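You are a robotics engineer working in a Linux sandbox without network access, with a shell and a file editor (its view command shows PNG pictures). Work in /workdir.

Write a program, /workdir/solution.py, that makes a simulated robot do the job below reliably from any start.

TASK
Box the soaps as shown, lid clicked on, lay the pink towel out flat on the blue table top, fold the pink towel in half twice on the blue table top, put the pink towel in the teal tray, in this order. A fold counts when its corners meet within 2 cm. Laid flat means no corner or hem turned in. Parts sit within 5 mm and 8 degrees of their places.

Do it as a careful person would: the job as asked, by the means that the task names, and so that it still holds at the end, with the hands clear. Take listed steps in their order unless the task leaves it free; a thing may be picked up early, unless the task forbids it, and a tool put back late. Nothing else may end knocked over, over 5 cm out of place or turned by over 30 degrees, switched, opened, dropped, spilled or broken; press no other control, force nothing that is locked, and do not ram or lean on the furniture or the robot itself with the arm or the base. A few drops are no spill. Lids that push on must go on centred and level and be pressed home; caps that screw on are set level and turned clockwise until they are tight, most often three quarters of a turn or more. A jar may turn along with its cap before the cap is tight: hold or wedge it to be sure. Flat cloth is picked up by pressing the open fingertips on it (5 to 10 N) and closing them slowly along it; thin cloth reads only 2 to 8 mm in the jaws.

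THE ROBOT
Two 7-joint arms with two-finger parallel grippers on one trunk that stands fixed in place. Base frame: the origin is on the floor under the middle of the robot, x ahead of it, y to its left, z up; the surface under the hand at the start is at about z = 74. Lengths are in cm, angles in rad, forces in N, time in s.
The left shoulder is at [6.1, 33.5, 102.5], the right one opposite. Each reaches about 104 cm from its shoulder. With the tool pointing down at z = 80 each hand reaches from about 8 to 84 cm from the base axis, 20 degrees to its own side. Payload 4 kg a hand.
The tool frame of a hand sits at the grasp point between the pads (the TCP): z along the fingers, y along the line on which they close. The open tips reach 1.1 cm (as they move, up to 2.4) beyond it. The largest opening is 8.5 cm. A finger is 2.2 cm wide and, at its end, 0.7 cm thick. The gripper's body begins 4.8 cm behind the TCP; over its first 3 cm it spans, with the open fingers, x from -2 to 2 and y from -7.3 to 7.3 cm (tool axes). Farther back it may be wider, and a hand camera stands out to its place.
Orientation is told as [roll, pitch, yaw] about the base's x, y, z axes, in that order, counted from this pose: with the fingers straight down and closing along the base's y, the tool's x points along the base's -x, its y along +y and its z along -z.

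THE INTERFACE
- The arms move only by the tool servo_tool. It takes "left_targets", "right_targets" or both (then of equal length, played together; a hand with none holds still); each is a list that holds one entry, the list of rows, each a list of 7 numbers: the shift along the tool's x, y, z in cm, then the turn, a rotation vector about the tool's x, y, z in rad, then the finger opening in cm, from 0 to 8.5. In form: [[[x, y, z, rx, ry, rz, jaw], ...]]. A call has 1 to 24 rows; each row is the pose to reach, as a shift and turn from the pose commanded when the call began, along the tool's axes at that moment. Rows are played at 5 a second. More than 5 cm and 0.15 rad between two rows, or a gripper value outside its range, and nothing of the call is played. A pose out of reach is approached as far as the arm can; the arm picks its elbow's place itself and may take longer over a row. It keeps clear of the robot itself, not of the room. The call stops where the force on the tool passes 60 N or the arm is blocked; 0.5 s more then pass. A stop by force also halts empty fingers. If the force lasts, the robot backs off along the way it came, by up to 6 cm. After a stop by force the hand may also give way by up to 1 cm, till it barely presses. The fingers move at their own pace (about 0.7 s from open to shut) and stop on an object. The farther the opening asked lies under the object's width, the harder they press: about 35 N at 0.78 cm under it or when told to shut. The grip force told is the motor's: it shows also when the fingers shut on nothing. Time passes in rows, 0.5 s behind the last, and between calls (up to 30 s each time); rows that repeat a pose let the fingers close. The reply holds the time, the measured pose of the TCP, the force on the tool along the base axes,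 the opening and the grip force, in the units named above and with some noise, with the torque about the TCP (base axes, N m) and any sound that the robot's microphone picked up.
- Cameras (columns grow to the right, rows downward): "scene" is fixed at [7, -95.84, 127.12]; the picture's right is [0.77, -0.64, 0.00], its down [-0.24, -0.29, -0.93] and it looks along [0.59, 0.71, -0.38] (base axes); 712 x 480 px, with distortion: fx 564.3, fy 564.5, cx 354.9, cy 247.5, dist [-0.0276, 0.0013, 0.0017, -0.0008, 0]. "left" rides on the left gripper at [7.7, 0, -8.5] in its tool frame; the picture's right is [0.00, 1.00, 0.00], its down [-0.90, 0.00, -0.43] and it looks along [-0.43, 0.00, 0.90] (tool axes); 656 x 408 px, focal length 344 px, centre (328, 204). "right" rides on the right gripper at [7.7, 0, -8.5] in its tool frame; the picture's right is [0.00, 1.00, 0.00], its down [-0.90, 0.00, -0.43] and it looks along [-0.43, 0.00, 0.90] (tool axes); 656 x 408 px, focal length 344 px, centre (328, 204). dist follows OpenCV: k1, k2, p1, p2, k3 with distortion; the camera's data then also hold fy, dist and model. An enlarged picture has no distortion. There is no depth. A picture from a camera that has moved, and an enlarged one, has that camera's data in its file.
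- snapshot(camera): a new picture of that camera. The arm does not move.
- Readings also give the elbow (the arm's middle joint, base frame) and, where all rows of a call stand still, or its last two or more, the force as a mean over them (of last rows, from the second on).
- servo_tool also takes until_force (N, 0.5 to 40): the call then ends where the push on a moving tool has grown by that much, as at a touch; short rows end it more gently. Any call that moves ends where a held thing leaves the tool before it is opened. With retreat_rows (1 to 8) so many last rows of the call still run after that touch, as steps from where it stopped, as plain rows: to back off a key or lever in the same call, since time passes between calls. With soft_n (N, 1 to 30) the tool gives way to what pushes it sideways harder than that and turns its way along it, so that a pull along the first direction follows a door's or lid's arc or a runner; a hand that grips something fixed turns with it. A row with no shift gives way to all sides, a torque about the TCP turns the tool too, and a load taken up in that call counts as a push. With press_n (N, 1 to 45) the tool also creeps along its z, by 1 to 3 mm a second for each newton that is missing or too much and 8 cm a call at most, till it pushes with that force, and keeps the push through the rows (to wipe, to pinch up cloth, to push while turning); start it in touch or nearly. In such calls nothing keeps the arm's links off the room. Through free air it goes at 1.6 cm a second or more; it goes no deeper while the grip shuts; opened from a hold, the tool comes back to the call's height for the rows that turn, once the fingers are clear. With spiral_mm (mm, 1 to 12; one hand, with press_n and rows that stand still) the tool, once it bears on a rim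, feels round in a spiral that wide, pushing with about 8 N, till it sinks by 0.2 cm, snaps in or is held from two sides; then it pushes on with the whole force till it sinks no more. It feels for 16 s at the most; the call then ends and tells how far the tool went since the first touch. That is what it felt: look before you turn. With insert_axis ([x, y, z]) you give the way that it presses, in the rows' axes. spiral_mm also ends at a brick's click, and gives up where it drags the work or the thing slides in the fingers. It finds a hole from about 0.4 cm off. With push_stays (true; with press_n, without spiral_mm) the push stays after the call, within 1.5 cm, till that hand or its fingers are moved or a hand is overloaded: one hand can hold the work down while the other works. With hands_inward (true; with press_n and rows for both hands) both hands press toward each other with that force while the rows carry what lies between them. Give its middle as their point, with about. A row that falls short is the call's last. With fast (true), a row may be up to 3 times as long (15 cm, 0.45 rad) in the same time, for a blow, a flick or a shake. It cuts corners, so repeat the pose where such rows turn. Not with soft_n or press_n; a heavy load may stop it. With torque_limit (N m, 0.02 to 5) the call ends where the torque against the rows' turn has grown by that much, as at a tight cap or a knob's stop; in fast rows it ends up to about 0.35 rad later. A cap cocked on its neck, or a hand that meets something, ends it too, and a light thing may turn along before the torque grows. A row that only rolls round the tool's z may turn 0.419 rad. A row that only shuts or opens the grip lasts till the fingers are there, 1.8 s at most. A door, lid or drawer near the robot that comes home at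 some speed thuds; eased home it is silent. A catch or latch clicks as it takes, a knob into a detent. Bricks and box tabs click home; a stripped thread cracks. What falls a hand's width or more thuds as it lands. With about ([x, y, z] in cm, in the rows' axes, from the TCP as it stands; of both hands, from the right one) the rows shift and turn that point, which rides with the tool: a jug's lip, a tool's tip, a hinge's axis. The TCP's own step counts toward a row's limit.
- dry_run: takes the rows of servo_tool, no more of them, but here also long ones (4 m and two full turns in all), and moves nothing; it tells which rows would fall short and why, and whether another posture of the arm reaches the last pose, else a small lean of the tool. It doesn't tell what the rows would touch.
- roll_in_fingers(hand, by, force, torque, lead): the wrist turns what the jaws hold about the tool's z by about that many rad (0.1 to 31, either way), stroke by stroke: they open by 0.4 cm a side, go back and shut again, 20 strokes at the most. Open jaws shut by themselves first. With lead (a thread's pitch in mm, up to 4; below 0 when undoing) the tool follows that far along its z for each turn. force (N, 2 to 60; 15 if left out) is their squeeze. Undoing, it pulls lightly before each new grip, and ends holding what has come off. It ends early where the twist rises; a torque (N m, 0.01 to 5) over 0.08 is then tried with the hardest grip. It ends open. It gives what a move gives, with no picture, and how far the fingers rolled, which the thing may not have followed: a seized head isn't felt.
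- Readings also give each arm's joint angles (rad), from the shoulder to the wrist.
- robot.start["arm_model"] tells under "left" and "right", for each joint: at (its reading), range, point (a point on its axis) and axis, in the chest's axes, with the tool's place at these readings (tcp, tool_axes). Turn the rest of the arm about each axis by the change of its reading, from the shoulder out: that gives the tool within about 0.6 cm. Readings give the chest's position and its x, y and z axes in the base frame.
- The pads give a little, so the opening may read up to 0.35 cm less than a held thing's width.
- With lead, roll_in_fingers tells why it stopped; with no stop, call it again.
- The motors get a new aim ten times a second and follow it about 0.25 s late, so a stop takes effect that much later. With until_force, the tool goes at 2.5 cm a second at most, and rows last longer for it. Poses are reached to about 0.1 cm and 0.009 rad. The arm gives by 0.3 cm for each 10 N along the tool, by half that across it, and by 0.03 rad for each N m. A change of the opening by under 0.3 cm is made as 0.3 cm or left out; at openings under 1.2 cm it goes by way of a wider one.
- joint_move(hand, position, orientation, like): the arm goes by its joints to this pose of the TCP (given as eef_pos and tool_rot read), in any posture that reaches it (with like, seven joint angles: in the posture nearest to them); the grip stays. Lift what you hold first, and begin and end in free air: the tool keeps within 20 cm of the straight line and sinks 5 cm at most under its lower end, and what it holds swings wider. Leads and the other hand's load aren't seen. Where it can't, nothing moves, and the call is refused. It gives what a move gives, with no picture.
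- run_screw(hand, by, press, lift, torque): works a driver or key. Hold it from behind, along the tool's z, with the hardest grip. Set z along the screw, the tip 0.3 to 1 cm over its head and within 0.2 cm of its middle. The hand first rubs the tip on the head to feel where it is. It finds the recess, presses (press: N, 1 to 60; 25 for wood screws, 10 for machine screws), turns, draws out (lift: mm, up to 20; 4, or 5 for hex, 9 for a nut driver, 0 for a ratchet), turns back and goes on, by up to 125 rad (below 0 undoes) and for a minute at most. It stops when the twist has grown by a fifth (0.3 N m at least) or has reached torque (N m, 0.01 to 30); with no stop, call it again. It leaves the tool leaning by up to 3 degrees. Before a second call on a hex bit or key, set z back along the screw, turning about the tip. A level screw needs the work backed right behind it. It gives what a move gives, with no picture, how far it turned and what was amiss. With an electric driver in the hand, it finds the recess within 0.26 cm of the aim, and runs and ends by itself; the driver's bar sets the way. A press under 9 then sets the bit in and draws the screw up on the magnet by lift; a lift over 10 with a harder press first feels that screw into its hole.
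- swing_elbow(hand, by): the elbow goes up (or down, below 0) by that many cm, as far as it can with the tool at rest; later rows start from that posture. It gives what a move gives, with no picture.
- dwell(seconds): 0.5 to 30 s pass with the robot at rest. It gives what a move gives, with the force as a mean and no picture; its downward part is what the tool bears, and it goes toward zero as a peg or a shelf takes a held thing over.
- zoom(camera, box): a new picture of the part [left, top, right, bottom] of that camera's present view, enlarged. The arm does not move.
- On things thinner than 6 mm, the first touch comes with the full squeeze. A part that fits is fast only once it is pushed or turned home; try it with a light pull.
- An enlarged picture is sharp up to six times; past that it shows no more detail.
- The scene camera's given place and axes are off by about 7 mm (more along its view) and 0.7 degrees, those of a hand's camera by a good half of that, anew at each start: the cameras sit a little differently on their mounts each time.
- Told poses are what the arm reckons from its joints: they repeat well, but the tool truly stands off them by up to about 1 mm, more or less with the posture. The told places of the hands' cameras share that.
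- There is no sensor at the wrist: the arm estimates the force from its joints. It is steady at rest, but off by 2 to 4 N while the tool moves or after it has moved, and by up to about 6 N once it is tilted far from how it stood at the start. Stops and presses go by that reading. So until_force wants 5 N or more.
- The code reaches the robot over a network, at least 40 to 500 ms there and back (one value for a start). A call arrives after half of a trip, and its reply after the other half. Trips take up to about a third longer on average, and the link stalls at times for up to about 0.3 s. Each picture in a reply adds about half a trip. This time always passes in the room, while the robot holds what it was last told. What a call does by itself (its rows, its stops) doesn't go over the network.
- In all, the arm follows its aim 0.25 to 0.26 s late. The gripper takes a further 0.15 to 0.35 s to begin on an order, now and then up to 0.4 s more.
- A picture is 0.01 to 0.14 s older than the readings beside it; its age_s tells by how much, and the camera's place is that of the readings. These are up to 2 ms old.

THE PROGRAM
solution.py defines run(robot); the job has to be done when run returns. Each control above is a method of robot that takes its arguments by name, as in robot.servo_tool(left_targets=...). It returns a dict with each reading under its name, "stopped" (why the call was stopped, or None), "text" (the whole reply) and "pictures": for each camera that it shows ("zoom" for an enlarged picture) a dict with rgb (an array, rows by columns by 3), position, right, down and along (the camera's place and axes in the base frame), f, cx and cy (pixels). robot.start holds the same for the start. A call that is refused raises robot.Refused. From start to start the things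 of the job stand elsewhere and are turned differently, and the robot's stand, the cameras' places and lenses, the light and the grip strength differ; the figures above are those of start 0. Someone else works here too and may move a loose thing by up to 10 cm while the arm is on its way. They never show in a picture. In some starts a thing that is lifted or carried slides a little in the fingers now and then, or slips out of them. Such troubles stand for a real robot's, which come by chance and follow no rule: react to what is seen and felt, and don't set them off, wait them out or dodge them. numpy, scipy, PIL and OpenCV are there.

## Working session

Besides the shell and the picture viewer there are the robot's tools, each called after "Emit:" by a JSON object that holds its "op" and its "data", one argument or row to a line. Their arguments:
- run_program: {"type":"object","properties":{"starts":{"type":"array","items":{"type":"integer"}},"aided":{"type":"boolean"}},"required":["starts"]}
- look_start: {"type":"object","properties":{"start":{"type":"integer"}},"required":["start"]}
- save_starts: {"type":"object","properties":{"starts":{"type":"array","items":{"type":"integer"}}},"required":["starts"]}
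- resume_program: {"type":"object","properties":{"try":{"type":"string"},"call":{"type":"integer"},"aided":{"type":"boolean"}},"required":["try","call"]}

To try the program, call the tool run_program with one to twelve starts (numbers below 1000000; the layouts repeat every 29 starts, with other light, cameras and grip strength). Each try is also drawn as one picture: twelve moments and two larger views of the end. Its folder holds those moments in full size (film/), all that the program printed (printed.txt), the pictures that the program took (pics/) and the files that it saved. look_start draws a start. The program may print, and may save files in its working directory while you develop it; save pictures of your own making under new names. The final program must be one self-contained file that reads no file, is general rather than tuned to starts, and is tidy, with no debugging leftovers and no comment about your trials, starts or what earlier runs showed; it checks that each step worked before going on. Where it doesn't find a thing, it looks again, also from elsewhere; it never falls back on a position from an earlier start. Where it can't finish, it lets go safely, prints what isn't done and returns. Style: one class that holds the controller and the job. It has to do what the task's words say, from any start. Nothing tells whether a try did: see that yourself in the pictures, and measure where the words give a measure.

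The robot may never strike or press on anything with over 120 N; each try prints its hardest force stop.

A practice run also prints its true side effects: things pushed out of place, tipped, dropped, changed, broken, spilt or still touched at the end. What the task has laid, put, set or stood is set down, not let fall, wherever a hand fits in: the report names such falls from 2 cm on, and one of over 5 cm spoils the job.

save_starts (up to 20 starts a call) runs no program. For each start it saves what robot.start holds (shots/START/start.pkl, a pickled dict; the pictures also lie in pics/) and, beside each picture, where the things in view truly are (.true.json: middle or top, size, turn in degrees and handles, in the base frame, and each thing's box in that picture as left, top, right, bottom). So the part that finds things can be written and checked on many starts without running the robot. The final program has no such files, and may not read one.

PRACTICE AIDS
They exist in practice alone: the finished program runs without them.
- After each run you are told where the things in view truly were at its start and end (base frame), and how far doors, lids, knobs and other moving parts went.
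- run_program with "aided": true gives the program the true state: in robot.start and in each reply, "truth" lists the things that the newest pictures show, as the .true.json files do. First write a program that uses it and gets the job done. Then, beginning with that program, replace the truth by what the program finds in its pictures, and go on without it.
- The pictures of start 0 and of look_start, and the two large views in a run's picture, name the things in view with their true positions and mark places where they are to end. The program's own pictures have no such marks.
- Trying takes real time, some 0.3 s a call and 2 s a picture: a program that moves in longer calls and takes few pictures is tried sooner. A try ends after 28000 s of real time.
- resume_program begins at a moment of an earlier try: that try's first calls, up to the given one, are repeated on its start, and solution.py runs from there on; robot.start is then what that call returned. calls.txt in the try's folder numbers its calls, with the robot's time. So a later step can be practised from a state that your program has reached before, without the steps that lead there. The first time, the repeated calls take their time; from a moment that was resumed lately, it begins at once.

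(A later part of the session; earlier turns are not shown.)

```bash
cd /workdir && cat src/c_motion.py src/d_vision.py src/e_survey.py
```

```text
class SoapAndTowelJob:
    def __init__(self, robot):
        self.robot = robot
        self.reading = dict(robot.start)
        self.jaw = {hand: OPEN for hand in HANDS}
        chest = np.array(robot.start["chest position"])
        self.cast, self.stalk = {}, {}
        self.mount = {hand: np.zeros(6) for hand in HANDS}
        self.sounds = ""
        self.steps_done = 0
        self.table = self.leaflet = self.dish = self.tray = None
        self.loose, self.seated = [], []
        self.held = self.grip = self.grip_seen = self.view = None
        self.lane = 4.0     # the y of the towel's middle when it is laid out
        self.cloth = self.clutter = np.zeros((0, 2))
        self.shoulder = {hand: chest + [6.1, 33.3 * SIDE[hand], 0] for hand in HANDS}

    # ------------------------------------------------------------------ arms

    def call(self, control, **arguments):
        reply = getattr(self.robot, control)(**arguments)
        self.reading.update(reply)
        return reply

    def position(self, hand):
        return np.array(self.reading[hand + "_eef_pos"], float)

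    def axes(self, hand):
        return Rotation.from_euler("xyz", self.reading[hand + "_tool_rot"]).as_matrix() @ POINTING_DOWN

    def tool(self, hand):
        return frame(self.position(hand), self.axes(hand))

    def width(self, hand):
        return self.reading[hand + "_gripper_width"]

    def easy_yaw(self, hand, point):
        """The yaw that leaves the last joint in the middle of its range."""
        return PI + bearing(np.asarray(point[:2]) - self.shoulder[hand][:2])

    def pose(self, hand):
        position, (yaw, lean) = self.position(hand), yaw_and_lean(self.axes(hand))
        wound = self.easy_yaw(hand, position) - SIDE[hand] * self.reading[hand + "_joint angles"][6]
        return np.array([*position, nearest(yaw, wound), *lean, self.jaw[hand]])

    def reaches(self, hand, point, lean=UPRIGHT):
        wrist = np.asarray(point) - WRIST * tool_axes(0, lean)[:, 2]
        return np.linalg.norm(wrist - self.shoulder[hand]) <= REACH

    def drawn_in(self, hand, point, lean):
        """The point, moved level toward the shoulder as far as the hand needs to get there."""
        inward = np.array([*unit((self.shoulder[hand] - point)[:2]), 0])
        return next((point + inward * step for step in np.arange(0, 6, 0.5) if self.reaches(hand, point + inward * step, lean)), point)

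    def lean_to_reach(self, hand, point):
        """The least outward lean with which the hand gets there."""
        outward = unit((np.asarray(point) - self.shoulder[hand])[:2])
        return next((outward * lean for lean in np.arange(0, 0.9, 0.05) if self.reaches(hand, point, outward * lean)),
                    outward * 0.9)

    def move(self, ways, pace=4.0, rows=1, rest=0, **options):
        """Leads the hands through their waypoints together; tells whether they got to the end.

        A waypoint may give "at" or "by", "yaw", "lean" and "jaw"; the rest stays as it is.
        """
        stops = {hand: [self.pose(hand)] for hand in ways}
        for hand, way in ways.items():
            for waypoint in way:
                pose = stops[hand][-1].copy()
                pose[:3] = waypoint.get("at", pose[:3] + waypoint.get("by", 0.0))
                if "yaw" in waypoint:
                    pose[3] = nearest(waypoint["yaw"], self.easy_yaw(hand, pose))
                pose[4:6] = waypoint.get("lean", pose[4:6])
                pose[6] = self.jaw[hand] = float(np.clip(waypoint.get("jaw", pose[6]), 0, OPEN))
                stops[hand].append(pose)
        stops = np.array(list(stops.values()))
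        track = []
        for start, end in zip(stops.swapaxes(0, 1), stops.swapaxes(0, 1)[1:]):
            change = end - start
            shift = np.linalg.norm(change[:, :3], axis=1).max()
            twist = (abs(change[:, 3]) + np.linalg.norm(change[:, 4:6], axis=1)).max()
            count = max(rows, math.ceil(shift / pace), math.ceil(twist / 0.13))
            track += [start + change * k / count for k in range(1, count + 1)]
        track += [track[-1]] * rest
        for first in range(0, len(track), 24):
            targets = {hand + "_targets": [[self.row(hand, poses[k]) for poses in track[first:first + 24]]]
                       for k, hand in enumerate(ways)}
            reply = self.call("servo_tool", **targets, **options)
            self.sounds += str(reply.get("heard") or "")
            if reply["stopped"] or any("out of reach" in key for key in reply):
                return False
        return True

    def row(self, hand, pose):
        back = self.axes(hand).T
        twist = Rotation.from_matrix(back @ tool_axes(pose[3], pose[4:6])).as_rotvec()
        shift = back @ (pose[:3] - self.position(hand))
        return [float(value) for value in (*shift, *twist, np.clip(pose[6], 0, OPEN))]

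    def go(self, hand, *way, **options):
        return self.move({hand: way}, **options)

    def bear_down(self, hands, force):
        """Lets the hands sink till they rest on something; gives the reading that means this force there."""
        force += max(0.0, *(self.reading[hand + "_force"][2] - 1 for hand in hands))
        for _ in range(8):
            before = {hand: self.position(hand)[2] for hand in hands}
            self.move({hand: [{}] for hand in hands}, rows=7, press_n=force)
            if all(before[hand] - self.position(hand)[2] < 0.2 for hand in hands):
                break
        return force

    def settle_posture(self, hand, point, yaw=PI, lean=UPRIGHT):
        """Goes to a pose high in free air by the joints, into the posture with the elbow on top."""
        pan = self.easy_yaw(hand, point) - PI
        roll = nearest(yaw, pan + PI) - pan - PI
        like = [-SIDE[hand] * pan, 0.3, 0.0, 1.7, 0.0, 1.1, -SIDE[hand] * roll]
        orientation = Rotation.from_matrix(tool_axes(yaw, lean) @ POINTING_DOWN).as_euler("xyz")
        try:
            self.call("joint_move", hand=hand, position=[float(value) for value in point],
                      orientation=orientation.tolist(), like=[float(value) for value in like])
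        except self.robot.Refused:
            self.go(hand, dict(at=point, yaw=yaw, lean=lean))

    def is_wound_up(self, hand):
        angles = self.reading[hand + "_joint angles"]
        return abs(angles[2]) > 1.5 or abs(angles[4]) > 1.7 or angles[5] < 0

    def rise(self, hand, height):
        if self.position(hand)[2] < height - 0.3:
            point = [*self.position(hand)[:2], height]
            lean = self.pose(hand)[4:6]
            self.go(hand, dict(at=point, lean=lean if self.reaches(hand, point, lean) else self.lean_to_reach(hand, point)))

    def stand_by(self, hand):
        """Takes the empty hand out of the way, to its own side."""
        self.rise(hand, 86)
        point = [46, 38 * SIDE[hand], 99]
        self.travel(hand, point, PI, jaw=OPEN)
        if self.is_wound_up(hand):
            self.settle_posture(hand, point)

    def get_ready(self, hand, height=86.0):
        """Lifts the empty hand, and mends the arm's posture where that has left the wrist near its stops."""
        self.rise(hand, height)
        if self.is_wound_up(hand):
            self.stand_by(hand)

    # ------------------------------------------------------------------ room to move

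    def room(self, points, besides=(), cloth=True):
        """From these points to the nearest thing on the table."""
        points = np.asarray(points, float)
        slope = math.atan2(*LEAFLET_HULL[2, ::2])
        card = self.leaflet @ nudge([0, 0, 0, 0, slope, 0]) @ nudge([6, 0, 14.9, 0, 0, 0])
        gaps = [box_distance(card, [6, 21, 14.9], points)]
        for thing in self.loose + [self.dish, self.tray]:
            if thing is not None and not any(thing is other for other in (self.held, *besides)):
                size = KINDS[thing.kind].size + [0, 0, 1.2 * (thing.kind == "dish")]
                gaps.append(box_distance(thing.frame @ nudge([0, 0, size[2] / 2, 0, 0, 0]), size / 2, points))
        for spots, height, margin in [(self.clutter, 3.8, 0.0)] + [(self.cloth, 4.5, 0.6)] * cloth:
            if len(spots):
                across = KDTree(spots).query(points[:, :2])[0]
                gaps.append(np.hypot(across, np.maximum(points[:, 2] - TABLE - height, 0)) - margin)
        return np.min(gaps, axis=0)

    def hand_room(self, point, yaw, lean, jaw, **ignored):
        balls = np.vstack([HAND_BALLS, np.pad(np.concatenate(fingers(jaw)), ((0, 0), (0, 1)))])
        tool = frame(point, tool_axes(yaw, lean))
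        return (self.room(carry(tool, balls[:, :3]), **ignored) - balls[:, 3]).min()

    def travel(self, hand, point, yaw, lean=UPRIGHT, jaw=None, besides=(), **options):
        """Goes to a pose by the first of a few ways that keeps the hand clear."""
        start = self.pose(hand)
        goal = np.array([*point, nearest(yaw, self.easy_yaw(hand, point)), *lean, start[6] if jaw is None else jaw])
        inward = [-12, 0, 0, 0, 0, 0, 0]
        ways = [[goal], [np.r_[goal[:3], start[3], goal[4:]], goal], [np.r_[start[:3], goal[3], start[4:]], goal],
                [start + inward, goal], [goal + inward, goal], [start + inward, goal + inward, goal]]

        def room(way):
            poses = np.concatenate([np.linspace(a, b, 9)[1:] for a, b in zip([start] + way, way)])
            return min([self.hand_room(pose[:3], pose[3], pose[4:6], pose[6], besides=besides, cloth=False)
                        for pose in poses[:-1]] + [1.5])

        way = ways[0] if room(ways[0]) >= 1.5 else max(ways, key=room)
        return self.go(hand, *[dict(at=pose[:3], yaw=pose[3], lean=pose[4:6], jaw=pose[6]) for pose in way], **options)

    def overlook(self, hand, point, height=104.0, lean=0.42):
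        """A view from above, with this point on the table in the part that the fingers leave free."""
        x = point[0] - (lean - 0.15) * (height - 63)
        too_far = max(x - self.table.near - 26, 0)
        self.get_ready(hand)
        self.travel(hand, [x - too_far, point[1], height], PI, (lean + min(too_far / 55, 0.3), 0), OPEN)
        return self.look(hand)

    # ------------------------------------------------------------------ pictures

    def look(self, hand):
        return self.develop(hand, self.call("snapshot", camera=hand)["pictures"][hand])

    def develop(self, hand, picture):
        """A view: the picture, balanced on the table's colour, with a mask for each colour."""
        rgb = picture["rgb"].astype(np.float32) + 3
        smooth = cv2.GaussianBlur(rgb, (0, 0), 0.9)
        tint = np.log(smooth / smooth[..., 1:2])
        blueness = tint[..., 2] - tint[..., 0]
        table = (blueness > 0.15) & (tint[..., 2] > -0.4 * tint[..., 0] - 0.02) & (tint[..., 0] < -0.04)
        table &= smooth[..., 1] > 45
        axes = np.array([picture[way] for way in ("right", "down", "along")]).T
        if hand not in self.cast:
            self.cast[hand] = np.median(tint[table], axis=0) - TABLE_TINT
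            self.stalk[hand] = (picture["position"] - self.position(hand)) @ axes
        tint -= self.cast[hand]
        hue = (np.degrees(np.arctan2(tint[..., 2], tint[..., 0])) + 30) % 360 - 30
        strength = np.hypot(tint[..., 0], tint[..., 2])
        masks = {colour: (hue > low) & (hue <= high) & (strength > 0.12) & (smooth.max(axis=2) > 21)
                 for colour, (low, high) in HUES.items()}
        level = np.median(smooth[..., 1][masks["blue"]]) if masks["blue"].sum() > 3000 else 100.0
        share, light = (cv2.blur(masks["blue"] * value, (91, 91)) for value in (np.float32(1), smooth[..., 1]))
        shaded = 1.15 * (light + 0.02 * level) / (share + 0.02)
        masks["white"] = (strength <= 0.12) & (smooth[..., 1] > np.minimum(1.05 * level, shaded))
        view = Record(hand=hand, rgb=rgb * np.exp(-self.cast[hand]).astype(np.float32) / level, masks=masks,
                      told=frame(self.position(hand) + axes @ self.stalk[hand], axes),
                      focal=picture["f"], centre=np.array([picture["cx"], picture["cy"]]),
                      hidden=np.zeros(rgb.shape[:2], np.uint8))
        for piece in fingers(self.width(hand)):
            self.hide(view, carry(self.tool(hand), piece), 0.3)
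        view.bare = view.hidden.copy()
        if self.leaflet is not None:
            self.hide(view, carry(self.leaflet, LEAFLET_HULL), 0.5)
        return view

    def hide(self, view, points, margin):
        """Marks the hull of these points as a part of the view that tells nothing."""
        points = (points[:, None] + margin * np.vstack([np.eye(3), -np.eye(3)])).reshape(-1, 3)
        pixels = np.clip(self.project(view, points), -9000, 9000).astype(np.int32)
        cv2.fillConvexPoly(view.hidden, cv2.convexHull(pixels), 1)

    def camera(self, view):
        return view.told @ nudge(self.mount[view.hand])

    def project(self, view, points):
        camera = self.camera(view)
        seen = (np.asarray(points, float) - camera[:3, 3]) @ camera[:3, :3]
        return view.centre + view.focal * seen[..., :2] / np.maximum(seen[..., 2:], 0.5)

    def unproject(self, view, pixels, height):
        camera = self.camera(view)
        slopes = (np.asarray(pixels, float) - view.centre) / view.focal
        rays = np.concatenate([slopes, np.ones_like(slopes[..., :1])], axis=-1) @ camera[:3, :3].T
        return camera[:3, 3] + rays * (height - camera[2, 3]) / rays[..., 2:]

    @staticmethod
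    def sample(image, pixels, outside=0.0):
        pixels = pixels.astype(np.float32)
        return cv2.remap(image.astype(np.float32), pixels[..., 0], pixels[..., 1], cv2.INTER_LINEAR,
                         borderValue=outside)

    @staticmethod
    def cells(low, high, height):
        x, y = np.meshgrid(np.arange(low[0], high[0], CELL), np.arange(low[1], high[1], CELL), indexing="ij")
        return np.stack([x, y, np.full_like(x, height)], axis=-1)

    def vote(self, views, colours, cells):
        """For each cell: 1 where the views show one of these colours, -1 where another, 0 where none sees it."""
        total, count = 0.0, 0.0
        for view in views:
            pixels = self.project(view, cells)
            seen = self.sample(view.hidden, pixels, 1.0) < 0.5
            mask = sum((view.masks[colour] for colour in colours), np.zeros(view.hidden.shape, bool))
            total = total + seen * (2 * self.sample(mask, pixels) - 1)
            count = count + seen
        return total / np.maximum(count, 1)

    # ------------------------------------------------------------------ rigid things

    def outline(self, view, thing, reach):
        """Points on the thing's expected outline, and where the picture has that edge near them."""
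        model = KINDS[thing.kind]
        hulls = []
        for piece in model.pieces:
            pixels = self.project(view, carry(thing.frame, piece)).astype(np.float32)
            order = cv2.convexHull(pixels, returnPoints=False)[:, 0]
            hulls.append((piece[order], pixels[order]))
        points, normals = [np.zeros((0, 3))], [np.zeros((0, 2))]
        for corners, pixels in hulls:
            for k in range(len(corners)):
                side = pixels[k] - pixels[k - 1]
                count = min(int(np.linalg.norm(side) / 4), 60)
                shares = (np.arange(count)[:, None] + 0.5) / max(count, 1)
                points.append(corners[k - 1] + shares * (corners[k] - corners[k - 1]))
                normals.append(np.tile(-leftward(unit(side)), (count, 1)))
        points, normals = np.concatenate(points), np.concatenate(normals)
        pixels = self.project(view, carry(thing.frame, points))
        outer = [all(cv2.pointPolygonTest(hull, tuple(map(float, pixel)), False) < 0 for _, hull in hulls)
                 for pixel in pixels + 1.5 * normals]
        points, normals, pixels = points[outer], normals[outer], pixels[outer]
        if not len(points):
            return Record(points=points, normals=normals, pixels=pixels, visible=0, total=1)
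        steps = np.arange(-reach - 3, reach + 3.1, 0.5)
        probes = pixels[:, None] + steps[None, :, None] * normals[:, None]
        inside = self.sample(view.masks[model.colour] | view.masks[SHADED.get(model.colour, model.colour)], probes) > 0.5
        hidden = self.sample(view.hidden, probes, 1.0) > 0.2
        leaves = inside[:, :-5] & ~(inside | hidden)[:, 1:-4] & ~(inside | hidden)[:, 5:]
        leaves[:, :5] = False
        last = leaves.shape[1] - 1 - np.argmax(leaves[:, ::-1], axis=1)
        colours, each = self.sample(view.rgb, probes), np.arange(len(probes))
        inner, outer = (colours[each[:, None], np.clip(last[:, None] + span, 0, len(steps) - 1)].mean(axis=1)
                        for span in (np.arange(-6, -2), np.arange(3, 7)))
        # Shadows change the background's brightness, so that part of the contrast counts less.
        shade = ((inner - outer) * outer).sum(axis=1) / np.maximum((outer ** 2).sum(axis=1), 1e-6)
        contrast = inner - outer * (1 + 0.8 * shade[:, None])
        drop = np.maximum(-np.diff((colours * contrast[:, None]).sum(axis=2), axis=1), 0) ** 2
        drop *= abs(np.arange(drop.shape[1]) - last[:, None]) <= 4
        offsets = (drop * (steps[:-1] + 0.25)).sum(axis=1) / np.maximum(drop.sum(axis=1), 1e-14)
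        found = leaves.any(axis=1)
        return Record(points=points[found], normals=normals[found], total=len(points),
                      pixels=(pixels + offsets[:, None] * normals)[found],
                      visible=int((found | ~hidden[:, len(steps) // 2]).sum()))

    def fit(self, views, things, slack=ON_TABLE, reaches=(10, 5, 3, 2), tolerance=1.0, calibrate=None):
        """Moves the things, and if asked that hand's camera mount, till their outlines lie on the edges.

        Each thing is told which share of its visible outline matches, and which share is visible.
        """
        free = slack > 0
        starts = [thing.frame.copy() for thing in things]
        spread = np.concatenate([np.tile(slack[free], len(things)), MOUNT_SLACK if calibrate else []])
        guess = np.zeros(len(spread))
        if calibrate:
            guess[-6:] = self.mount[calibrate] / MOUNT_SLACK

        def misfit(values):
            changes = values * spread
            for k, thing in enumerate(things):
                change = np.zeros(6)
                change[free] = changes[k * free.sum():(k + 1) * free.sum()]
                thing.frame = starts[k] @ nudge(change)
            if calibrate:
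                self.mount[calibrate] = changes[-6:]
            gaps = [((self.project(view, carry(thing.frame, edge.points)) - edge.pixels) * edge.normals).sum(axis=1)
                    for view, thing, edge in edges]
            return np.concatenate(gaps + [values])

        def soften(squares):
            scale = np.full(len(squares), (reach / 4) ** 2)
            scale[len(squares) - len(spread):] = 1e4
            ratio = 1 + squares / scale
            return np.array([scale * np.log(ratio), 1 / ratio, np.zeros_like(ratio)])

        for reach in reaches:
            edges = [(view, thing, self.outline(view, thing, reach)) for view in views for thing in things]
            guess = least_squares(misfit, guess, loss=soften, max_nfev=12, xtol=1e-3).x
            misfit(guess)
        for thing in things:
            scales = [view.focal / np.linalg.norm((view.told - thing.frame)[:3, 3]) for view in views]
            own = [self.outline(view, thing, tolerance + 0.07 * scale) for view, scale in zip(views, scales)]
            visible = sum(edge.visible for edge in own)
            thing.match = sum(len(edge.points) for edge in own) / max(visible, 1)
            thing.visible = visible / sum(edge.total for edge in own)

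    def spot(self, views, name, count, around=None):
        """Up to so many things of this kind, on the whole table or around a point, the clearest first."""
        model = KINDS[name]
        low, high = (self.table.near - 3, self.table.right), (self.table.near + 68, self.table.left + 3)
        if around is not None:
            low, high = np.maximum(low, around[:2] - 28), np.minimum(high, around[:2] + 28)
        cells = self.cells(low, high, TABLE + (0.5 if name == "grid" else 0.6 * model.size[2]))
        colours = ("yellow", "white", "green") if name == "dish" else (model.colour,)
        votes = self.vote(views, colours, cells).astype(np.float32)
        if name == "grid":
            votes = cv2.morphologyEx(votes, cv2.MORPH_CLOSE, np.ones((5, 5)))
        span = int((np.hypot(*model.size[:2]) / 2 + 1.5) / CELL)
        offsets = np.mgrid[-span:span + 1, -span:span + 1].transpose(1, 2, 0) * CELL
        yaws, scores = np.arange(0, PI, PI / 24), []
        for yaw in yaws:
            beyond = (abs(offsets @ turn(0, 0, yaw)[:2, :2]) - model.size[:2] / 2).max(axis=-1)
            core, ring = beyond < 0, (beyond > 0.3) & (beyond < 1.3)
            pattern = (core / core.sum() - 0.7 * ring / ring.sum()).astype(np.float32)
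            scores.append(cv2.filter2D(votes, -1, pattern, borderType=cv2.BORDER_CONSTANT))
        best, turned, things = np.max(scores, axis=0), np.argmax(scores, axis=0), []
        best[cells[..., 0] < self.table.near + 1] = 0
        for _ in range(count + 3):
            peak = np.unravel_index(np.argmax(best), best.shape)
            if best[peak] < 0.55 or len(things) == count:
                break
            thing = Record(kind=name, frame=lying(cells[peak], yaws[turned[peak]]))
            best[(abs(carry(np.linalg.inv(thing.frame), cells)[..., :2]) < model.size[:2] / 2 + 1.5).all(axis=-1)] = 0
            rivals = [thing] + [Record(kind=name, frame=thing.frame @ nudge([0, 0, 0, 0, 0, PI / 2]))] * (name == "tray")
            for rival in rivals:
                self.fit(views, [rival], reaches=(24, 14, 8, 5) if name == "tray" else (14, 8, 5), tolerance=3.5)
            thing = max(rivals, key=lambda rival: rival.match)
            if thing.match > 0.4 and (name not in ("dish", "lid") or self.dish_or_lid(views, thing) == name):
                things.append(thing)
        return things

    def dish_or_lid(self, views, thing):
        """From above, the dish shows the lines of its rim, while the lid is smooth."""
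        across, along = np.meshgrid(np.linspace(-2.45, 2.45, 50), np.linspace(-5, 5, 30))
        top = np.stack([along, across, np.full_like(along, KINDS[thing.kind].size[2])], axis=-1)
        steps = []
        for view in views:
            pixels = self.project(view, carry(thing.frame, top))
            rows = (self.sample(view.hidden, pixels, 1.0) < 0.5).all(axis=1)
            if rows.sum() >= 10:
                profile = np.log(self.sample(view.rgb[..., 1], pixels[rows])).mean(axis=0)
                steps.append(abs(profile[4:] - 2 * profile[2:-2] + profile[:-4]).max())
        return None if not steps else "dish" if np.percentile(steps, 30) > 0.12 else "lid"

    # ------------------------------------------------------------------ survey

    def survey(self):
        """Finds everything on the table, and from the same views how the cameras truly sit on the hands."""
        stations = [((37, 24, 104), PI, 0.42), ((50, 29, 102), 1.5 * PI, 0), ((50, 21, 102), 0.5 * PI, 0),
                    ((60, 24, 107), PI, 0.55)]
        views = {hand: [] for hand in HANDS}
        self.leaflet = None
        for number, ((x, y, z), yaw, lean) in enumerate(stations):
            ways = {hand: [dict(at=[x, y * SIDE[hand], z], yaw=yaw * SIDE[hand], lean=(lean, 0), jaw=OPEN)]
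                    for hand in HANDS}
            if number == 0:
                for hand in HANDS:
                    self.settle_posture(hand, [44, 26 * SIDE[hand], 104])
            self.move(ways)
            for hand in HANDS:
                views[hand].append(self.look(hand))
        self.study(views["left"], views["right"])

    def study(self, left, right):
        self.find_table(left + right)
        far = [left[-1], right[-1]]
        self.find_leaflet(far)
        for view in left + right:
            self.hide(view, carry(self.leaflet, LEAFLET_HULL), 0.8)
        self.find_parts(left)
        trays = self.spot(right, "tray", 1)
        if self.dish is None or not trays:
            raise RuntimeError("the soap dish or the tray is not to be seen")
        self.tray = trays[0]
        self.fit(left, self.loose + [self.dish], reaches=(14, 10, 6, 3, 2), calibrate="left")
        self.fit(right, trays, reaches=(14, 10, 6, 3, 2), calibrate="right")
        self.find_table(left + right)
        self.find_leaflet(far)
        self.map_cloth(left + right)

    def find_table(self, views):
        cells = self.cells((15, -85), (70, 85), TABLE)
        top = largest(ndimage.binary_opening(self.vote(views, ["blue", "teal", "pink", "yellow", "green"], cells) > 0.2, iterations=2))
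        if not top.any():
            raise RuntimeError("the blue table top is not to be seen")
        x, y = np.where(top, cells[..., 0], np.nan), np.where(top, cells[..., 1], np.nan)
        rows, columns = top.any(axis=1), top.any(axis=0)
        self.table = Record(near=np.percentile(np.nanmin(x[:, columns], axis=0), 30),
                            left=np.percentile(np.nanmax(y[rows], axis=1), 70),
                            right=np.percentile(np.nanmin(y[rows], axis=1), 30))

    def find_leaflet(self, views):
        """Its foot is the long straight front of the largest white patch."""
        views = [Record(**dict(vars(view), hidden=view.bare)) for view in views]
        cells = self.cells((self.table.near + 20, self.table.right), (self.table.near + 60, self.table.left), TABLE)
        paper = largest(ndimage.binary_opening(self.vote(views, ["white", "yellow", "green"], cells) > -0.1, iterations=2)
                        & (self.vote(views, [], cells) < 0))
        first, columns = paper.argmax(axis=0), np.arange(paper.shape[1])
        margin = ndimage.binary_dilation(self.vote(views, ["white"], cells) > -0.1, iterations=1)
        front = cells[first, columns, :2][paper.any(axis=0) & margin[first, columns]]
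        if len(front) < 60:
            raise RuntimeError("the leaflet is not to be seen")
        lines = [(yaw, abs((front - point) @ heading(yaw)) < 0.6)
                 for yaw in np.arange(-0.6, 0.6, 0.015) for point in front[::8]]
        yaw, on_line = max(lines, key=lambda line: line[1].sum())
        self.leaflet = lying(front[on_line][[0, -1]].mean(axis=0), yaw)

    def check_leaflet(self):
        """The leaflet may have been moved, and it is the one tall thing that the hands come near."""
        self.find_leaflet([self.overlook("left", (self.table.near + 38, max(self.leaflet[1, 3], 0) + 4), 107, 0.55)])

    def find_parts(self, views):
        """Notes the dish and the parts that do not sit in it."""
        self.dish = next(iter(self.spot(views, "dish", 1)), self.dish)
        parts = [part for name, count in (("grid", 1), ("soap", 2), ("lid", 1)) for part in self.spot(views, name, count)]
        self.loose = [part for part in parts if self.dish is None or not any(
            part.kind == name and np.linalg.norm(carry(self.dish.frame, seat)[:2] - part.frame[:2, 3]) < 2
            for name, seat in self.seated)]

    def map_cloth(self, views):
        cells = self.cells((self.table.near, self.table.right), (self.table.near + 55, self.table.left), TABLE + 1.5)[::4, ::4]
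        self.cloth = cells[self.vote(views, ["pink"], cells) > 0.1, :2]

    def views_round(self):
        return [self.overlook("left", (self.table.near + x, y), height, lean)
                for x, y, height, lean in ((14, 28, 104, 0.42), (40, 22, 107, 0.55), (56, 36, 107, 0.55))]

    def look_round(self):
        """Looks for the parts anew, from above."""
        self.keeping_ends(self.find_parts, self.views_round())
```

```bash
cd /workdir && cat src/f_soap.py
```

```text
    # ------------------------------------------------------------------ handling parts

    def grasp_yaw(self, part, point, jaw):
        """Of the two ways round to hold a part there, the one that is clear and easy for the wrist."""
        easy = self.easy_yaw("left", point)
        first = nearest(yaw_of(part.frame) + GRIPS.get(part.kind, GRIPS["lid"]).yaw, easy, PI)
        yaws = [yaw for yaw in (first, first - PI, first + PI) if abs(yaw - easy) < 2.5]
        return max(yaws, key=lambda yaw: min(1.0, self.hand_room(point, yaw, UPRIGHT, jaw, besides=[part], cloth=False)))

    def grasp(self, part):
        """The pose in which to take the part, and how much room the hand has there."""
        grip = GRIPS.get(part.kind, GRIPS["lid"])
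        middle = carry(part.frame, [0, 0, grip.tips])
        point = middle + [0, 0, tip_length(grip.tight + 0.8)]
        yaw = self.grasp_yaw(part, point, grip.wide)
        for jaw in (grip.wide, grip.wide - 0.6, grip.wide - 1.2):
            room = self.hand_room(point, yaw, UPRIGHT, jaw, besides=[part, self.dish if self.is_in_dish(part) else None])
            if room > 0.5:
                break
        return Record(point=point, yaw=yaw, jaw=jaw,
                      possible=room > 0.1 and self.reaches("left", [*point[:2], HOVER]))

    def is_in_dish(self, part):
        return (abs(carry(np.linalg.inv(self.dish.frame), part.frame[:3, 3])[:2]) < (8, 4)).all()

    def refit(self, view, thing):
        """Puts the thing where this view shows it, at or near its last place; tells whether it is there."""
        before = thing.frame
        slacks = [ON_TABLE] if thing.kind in ("dish", "tray", "box") else [ON_TABLE, ASKEW]
        for searching in (False, True):
            others = [other for other in self.loose if other is not thing and other.kind == thing.kind]
            starts = [found.frame for found in self.spot([view], thing.kind, 2, before[:3, 3])] if searching else [before]
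            for start in sorted(starts, key=lambda start: np.linalg.norm((start - before)[:2, 3])):
                if searching and any(np.linalg.norm((start - other.frame)[:2, 3]) < 2 for other in others):
                    continue
                thing.frame = start
                for slack in slacks:
                    self.fit([view], [thing], slack, (16, 8, 4, 2))
                    if thing.match > 0.62 and thing.visible > 0.35:
                        return True
        thing.frame = before
        return False

    def hover(self, part):
        """Looks at the part from close above till it is where the hand is; tells whether it was found."""
        if carry(np.linalg.inv(self.leaflet), part.frame[:3, 3])[0] > -14:
            self.check_leaflet()
        for _ in range(4):
            grasp = self.grasp(part)
            point = [*grasp.point[:2], HOVER]
            self.get_ready("left", HOVER)
            if self.reaches("left", point) and self.hand_room(point, grasp.yaw, UPRIGHT, OPEN, cloth=False) > 0.3:
                self.travel("left", point, grasp.yaw, jaw=OPEN)
                self.view = self.look("left")
            else:
                self.view = self.overlook("left", point, 107, 0.55)
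            if not self.refit(self.view, part):
                self.view = self.overlook("left", point)
                if not self.refit(self.view, part):
                    return False
            elif np.linalg.norm(part.frame[:2, 3] - point[:2]) < 1.5:
                return True
        return False

    def fetch_near(self, part):
        """Finds the part and, where the hand cannot get round it, first slides it to where it can."""
        for _ in range(4):
            if not self.hover(part):
                return False
            if self.grasp(part).possible:
                return True
            self.slide(part)
        return False

    def footprint(self, part, place):
        size = KINDS[part.kind].size
        x, y = np.meshgrid(np.linspace(-0.5, 0.5, 9) * size[0], np.linspace(-0.5, 0.5, 3) * size[1])
        return carry(place, np.stack([x.ravel(), y.ravel(), np.full(x.size, 0.5)], axis=1))

    def free_at(self, part, place):
        """The room round a part that lay there, the table's edges counted."""
        points = self.footprint(part, place)
        return min(self.room(points, [part]).min(), points[:, 0].min() - self.table.near,
                   self.table.left - points[:, 1].max())

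    def plan_slide(self, part):
        """The shift to the nearest free place within reach or, where no straight way leads to one, into the open."""
        start, goals = part.frame, []
        cramped = min(self.free_at(part, start), 1.0) - 0.3
        for angle in np.arange(0, 2 * PI, PI / 24):
            for distance in np.arange(1.5, 30, 1.5):
                place = shifted(start, heading(angle) * distance)
                free, part.frame = self.free_at(part, place), place
                if free < cramped:
                    break
                if free > 1.0 and self.reaches("left", place[:3, 3] + [1.2, 0, 10]) and self.grasp(part).possible:
                    goals.append((distance + 12 * max(0, 2.5 - free), *heading(angle) * distance, 0))
                    if free > 2.5:
                        break
                elif free > 1.0 and distance > 4:
                    away = np.linalg.norm(place[:3, 3] - self.shoulder["left"])
                    goals.append((100 + away - min(free, 6), *heading(angle) * distance, 0))
        part.frame = start
        if not goals:
            raise RuntimeError(f"the {part.kind} cannot be got at")
        return np.array(min(goals)[1:])

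    def slide(self, part):
        """Draws a part to where it can be taken, with the shut fingertips on its top."""
        shift = self.plan_slide(part)
        top = carry(part.frame, [2.0, 0, 0.5] if part.kind == "grid" else [0, 0, KINDS[part.kind].size[2]])
        lean = self.lean_to_reach("left", top + [0, 0, 7])
        # Leaning fingers touch with their near edge, and a part that is drawn by its front half tips over.
        top += [*0.9 * unit(lean), 0] - 0.5 * unit(shift)
        point = top - tip_length(0) * tool_axes(0, lean)[:, 2]
        easy = self.easy_yaw("left", point)
        yaw = max(easy + np.array([0, 0.5, -0.5, 1, -1, 1.57, -1.57, 2.1, -2.1]), key=lambda yaw: min(
            [2.0] + [self.hand_room(point + share * shift, yaw, lean, 0, besides=[part], cloth=False)
                     for share in (0, 0.5, 1)]))
        above = point + [0, 0, 4]
        self.travel("left", above + [0, 0, 3], yaw, self.lean_to_reach("left", above + [0, 0, 3]), 0)
        self.go("left", dict(at=point + [0, 0, 1.5], lean=lean))
        touched = not self.go("left", dict(at=point - [0, 0, 2.2 if part.kind == "dish" else 0.8]), pace=0.4, until_force=5)
        if touched:
            self.go("left", dict(by=shift), pace=0.8, press_n=self.bear_down(["left"], 6))
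            part.frame = shifted(part.frame, shift)
        self.go("left", dict(by=[0, 0, 5]))

    def pick(self, part):
        """Takes the part up and tells whether it is held."""
        if not self.fetch_near(part):
            return False
        grasp = self.grasp(part)
        self.go("left", dict(at=[*grasp.point[:2], max(grasp.point[2] + 3.5, TABLE + 7)], yaw=grasp.yaw, lean=UPRIGHT,
                             jaw=grasp.jaw), rows=3, rest=2)
        self.go("left", dict(at=grasp.point), pace=0.5, until_force=9)
        if self.position("left")[2] > grasp.point[2] + 0.5:
            self.rise("left", HOVER)
            return False
        self.go("left", dict(jaw=GRIPS[part.kind].tight), rows=4, rest=3)
        self.grip = np.linalg.inv(self.tool("left")) @ part.frame
        self.grip[1, 3] = 0
        self.grip[:3, :3] = Rotation.align_vectors(
            [[0, 1, 0], [0, 0, 1]], [np.round(self.grip[1, :3]), self.grip[2, :3]], [np.inf, 1])[0].as_matrix()
        self.held = part
        self.grip_seen = self.see_held(self.grip)[0]
        if not self.holds_part():
            return False
        if np.linalg.norm((self.grip_seen - self.grip)[:3, 3]) > 0.45:
            self.grip = self.grip_seen
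        part.frame = self.tool("left") @ self.grip
        return self.lift_held()

    def carry_height(self, part):
        return TABLE + (1.2 if part.kind == "box" else CARRY + 0.4 * (part.kind == "lid"))

    def shift_held(self, place, yaw=None, **options):
        """Moves the held part to this frame, or that frame turned half round; tells whether it got there.

        With a yaw for the hand it is a long way, which leads round what stands there.
        """
        wanted = self.pose("left")[3] if yaw is None else yaw
        tools = [place @ nudge([0, 0, 0, 0, 0, half]) @ np.linalg.inv(self.grip) for half in (0, PI)]
        tool = min(tools, key=lambda tool: abs(nearest(yaw_and_lean(tool[:3, :3])[0] - wanted, 0)))
        turned, lean = yaw_and_lean(tool[:3, :3])
        if yaw is None:
            arrived = self.go("left", dict(at=tool[:3, 3], yaw=turned, lean=lean), **options)
        else:
            arrived = self.travel("left", tool[:3, 3], turned, lean, besides=[self.dish], pace=2.5)
        self.held.frame = self.tool("left") @ self.grip
        return arrived

    def lift_held(self, height=None):
        """Holds the part level where it is, at this height or the one for carrying."""
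        part = self.held
        level = lying(part.frame[:2, 3], yaw_of(part.frame), height or self.carry_height(part))
        return abs(level - part.frame).max() < 0.15 or self.shift_held(level, pace=1.5)

    def placing_yaw(self, place):
        return self.grasp_yaw(Record(kind=self.held.kind, frame=place), place[:3, 3] + [0, 0, 3], self.jaw["left"])

    def bring_over(self, place, yaw):
        """Carries the held part to this frame, low, but over the towel if that lies on the way."""
        passed = np.linspace(self.held.frame[:3, 3], place[:3, 3], 12)[2:-2, None, :2]
        reach = np.hypot(*KINDS[self.held.kind].size[:2]) / 2
        if len(self.cloth) and np.linalg.norm(passed - self.cloth, axis=2).min() < reach - 3.5:
            return self.lift_held(TABLE + 7) and self.shift_held(raised(place, TABLE + 7), yaw) and self.shift_held(place)
        return self.shift_held(place, yaw)

    def see_held(self, grip):
        """The held part's frame in the tool's, as a new view has it, and that view."""
        part, view = self.held, self.look("left")
        part.frame = self.tool("left") @ grip
        slack = [0.1, 0.7, 0.7, 0.15, 0.01, 0.01] if part.kind == "grid" else [0.7, 0.05, 0.7, 0.01, 0.15, 0.01]
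        self.fit([view], [part], np.array(slack), (30, 15, 7, 3, 2))
        return np.linalg.inv(self.tool("left")) @ part.frame, view

    def holds_part(self):
        return self.held.match > 0.5 and abs(self.width("left") - GRIPS[self.held.kind].width) < 0.25

    def inspect_held(self):
        """Follows how the part has slid in the fingers. Gives a view without it, or None where it is gone."""
        part, (seen, view) = self.held, self.see_held(self.grip_seen)
        slip = np.linalg.inv(self.grip_seen) @ seen
        if not self.holds_part() or np.linalg.norm(slip[:3, 3]) > 2.5:
            return None
        if Rotation.from_matrix(slip[:3, :3]).magnitude() < 0.07:
            slip[:3, :3] = np.eye(3)
        if np.linalg.norm(slip[:3, 3]) < 0.17:
            slip[:3, 3] = 0
        self.grip, self.grip_seen = self.grip @ slip, self.grip_seen @ slip
        for piece in KINDS[part.kind].pieces:
            self.hide(view, carry(part.frame, piece), 0.15)
        part.frame = self.tool("left") @ self.grip
        return view

    def let_go(self):
        """Opens the fingers where they are and draws them up."""
        part, self.held = self.held, None
        part.frame = self.tool("left") @ self.grip
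        self.go("left", dict(jaw=GRIPS[part.kind].loose), rows=3, rest=2)
        self.go("left", dict(by=[0, 0, 2.5]), dict(at=[*self.position("left")[:2], max(HOVER, self.position("left")[2] + 3)]), pace=1.5)

    def lower_held(self, place):
        """Lowers the held part to this frame till it touches; gives how far above it that was."""
        self.lift_held()
        self.shift_held(raised(place, self.held.frame[2, 3]), pace=2, rows=2, rest=1)
        self.shift_held(place, pace=0.4, until_force=7)
        return self.held.frame[2, 3] - place[2, 3]

    def put_aside(self):
        """Sets the held part down on the nearest free spot."""
        part = self.held
        places = [lying(part.frame[:2, 3] + heading(angle) * distance, yaw_of(part.frame))
                  for distance in range(0, 30, 3) for angle in np.arange(0, 2 * PI, PI / 6)]
        free = (place for place in places if self.free_at(part, place) > 3 and self.reaches("left", place[:3, 3] + [0, 0, 10]))
        place = next(free, places[0])
        self.lower_held(raised(place, TABLE - 0.3))
        self.let_go()

    # ------------------------------------------------------------------ the soap box

    def box_soaps(self):
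        for name, seat in [("grid", GRID_SEAT)] + [("soap", seat) for seat in SOAP_SEATS] + [("lid", LID_SEAT)]:
            self.install(name, seat)
            self.seated.append((name, seat))

    def install(self, name, seat):
        for attempt in range(6):
            parts = [part for part in self.loose if part.kind == name]
            if not parts or not self.fetch_dish(first=not self.seated or attempt > 0):
                self.look_round()
                continue
            part = min(parts, key=lambda part: np.linalg.norm((part.frame - self.dish.frame)[:2, 3]))
            if self.pick(part) and self.insert(seat):
                self.let_go()
                if self.close_lid(part) if name == "lid" else self.sits(part, seat):
                    self.loose = [other for other in self.loose if other is not part]
                    return
            else:
                if self.held is not None:
                    self.put_aside() if self.inspect_held() else self.let_go()
                self.look_round()
        raise RuntimeError(f"the {name} does not sit in its place")

    def fetch_dish(self, first):
        """Sees to it that the dish is known closely and stands where the hand can work over it."""
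        return not first and self.grasp(self.dish).possible or self.keeping_ends(self.fetch_near, self.dish)

    def keeping_ends(self, find, *arguments):
        """Runs a search for the dish so that its ends keep their names."""
        before = yaw_of(self.dish.frame)
        found = find(*arguments)
        self.dish.frame = lying(self.dish.frame[:2, 3], nearest(yaw_of(self.dish.frame), before, PI))
        return found

    def insert(self, seat):
        """Carries the held part to the dish and lowers it into its seat; tells whether it went in."""
        for _ in range(4):
            before = self.dish.frame
            self.bring_over(*self.lookout(before @ nudge([*seat, 0, 0, 0])))
            view = self.inspect_held()
            if view is None or not self.keeping_ends(self.follow_dish, view) or not self.grasp(self.dish).possible:
                return False
            change = np.linalg.inv(before) @ self.dish.frame
            if np.linalg.norm(change[:2, 3]) > 1 or abs(yaw_of(change)) > 0.12:
                continue
            if np.linalg.norm(change[:2, 3]) < 0.3 and abs(yaw_of(change)) < 0.025:
                self.dish.frame = before @ lying(change[:2, 3] / 2, yaw_of(change) / 2, 0)
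            if self.seat_held(self.dish.frame @ nudge([*seat, 0, 0, 0])):
                return True
            self.lift_held()
        return False

    def lookout(self, seat):
        """Where to hold the part near this seat so that it does not hide the dish, and the hand's yaw."""
        part, place = self.held, raised(seat, self.carry_height(self.held))
        yaw = self.placing_yaw(place)
        if part.kind == "grid":
            return shifted(place, 6 * heading(yaw)), yaw
        sides = [place @ nudge([0, side, 0, 0, 0, 0]) for side in (9.5, -9.5)]
        return max(sides, key=lambda side: (self.reaches("left", side[:3, 3] + [0, 0, 4]), min(self.free_at(part, side), 3),
                                            -np.linalg.norm((side - part.frame)[:2, 3]))), yaw

    def seat_held(self, place):
        """Lowers the held part into this seat, feeling round where it meets the rim; tells whether it is in."""
        if self.held.kind == "soap":
            # The fingertips stay over the rim, which is narrower than they stand.
            tips = carry(np.linalg.inv(self.grip), [0, 0, tip_length(self.width("left"))])[2]
            return self.lower_held(raised(place, max(place[2, 3] + 0.1, TABLE + 2.35 - tips))) < 0.45
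        self.sounds = ""
        gap = self.lower_held(raised(place, place[2, 3] - 0.1))
        for feeling in ({}, dict(spiral_mm=5)):
            if 0.7 < gap < 2.5:
                self.go("left", {}, rows=5, press_n=8, **feeling)
                self.held.frame = self.tool("left") @ self.grip
                gap = (self.held.frame - place)[2, 3]
        if gap < 0.7 and self.held.kind == "lid":
            self.go("left", {}, rows=8, press_n=20)
        return gap < 0.7

    def follow_dish(self, view):
        """Finds the dish from the loaded hand, if need be by looking round low over the table."""
        if self.refit(view, self.dish):
            return True
        start, views = self.held.frame, [view]
        for step in ([7, 7], [7, -7], [-7, -7], [-7, 7]):
            place = shifted(start, step)
            if self.reaches("left", place[:3, 3] + [0, 0, 4]) and self.free_at(self.held, place) > 0:
                self.shift_held(place, pace=2.5)
                views.append(self.inspect_held())
                if views[-1] is None:
                    return False
                for found in self.spot(views, "dish", 1, self.dish.frame[:3, 3]):
                    self.dish.frame = found.frame
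                    return True
        return False

    def sits(self, part, seat):
        """Looks whether the part lies level in its seat."""
        self.go("left", dict(at=[*self.dish.frame[:2, 3], HOVER], jaw=OPEN, lean=UPRIGHT), rest=1)
        self.view = self.look("left")
        if not self.keeping_ends(self.refit, self.view, self.dish) and not self.keeping_ends(self.hover, self.dish):
            return False
        place = part.frame = self.dish.frame @ nudge([*seat, 0, 0, 0])
        if part.kind == "grid":
            ridge = np.array([[[0, y, 2.75] for y in np.linspace(-1.8, 1.8, 12)]])
            return max(self.vote([self.view], ["white"], carry(place, ridge + [x, 0, 0])).mean() for x in (-0.2, 0, 0.2)) > 0.4
        self.fit([self.view], [part], ON_TABLE / 10, (8, 4, 2))
        off = np.linalg.inv(place) @ part.frame
        return part.match > 0.6 and (abs(off[:2, 3]) < 0.5).all() and abs(yaw_of(off)) < 0.12

    def close_lid(self, lid):
        """Presses the lid home with the fingertips till it has clicked."""
        for along, force in ((0, 28), (4.5, 28), (-4.5, 28), (0, 40)):
            if "snap" in self.sounds or "click" in self.sounds:
                self.dish = Record(kind="box", frame=self.dish.frame)
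                return True
            top = carry(self.dish.frame, [along, 0, 4.0 + tip_length(0)])
            self.go("left", dict(at=top + [0, 0, 3], jaw=0), rows=4, rest=2)
            self.go("left", dict(at=top), pace=0.4, until_force=6)
            self.go("left", {}, rows=8, press_n=force)
            self.go("left", dict(by=[0, 0, 3]))
        return False

    def park_box(self):
        """Takes the shut box by its lid to the side of the towel's place; the dish must come along."""
        box, edge = self.dish, self.lane + TOWEL[0] / 2
        place = lying((self.table.near + 17, min(self.table.left - 6, edge + 13)), 0)
        for _ in range(4):
            if not self.hover(box):
                self.dish = box = next(iter(self.spot(self.views_round(), "box", 1)), box)
            elif self.footprint(box, box.frame)[:, 1].min() > min(edge + 8, place[1, 3] - 4.5):
                return
            elif self.pick(box):
                self.bring_over(raised(place, self.carry_height(box)), self.placing_yaw(place))
                if self.inspect_held():
                    self.lower_held(raised(place, TABLE - 0.3))
            if self.held is not None:
                self.let_go()
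        raise RuntimeError("the box is in the towel's way")
```

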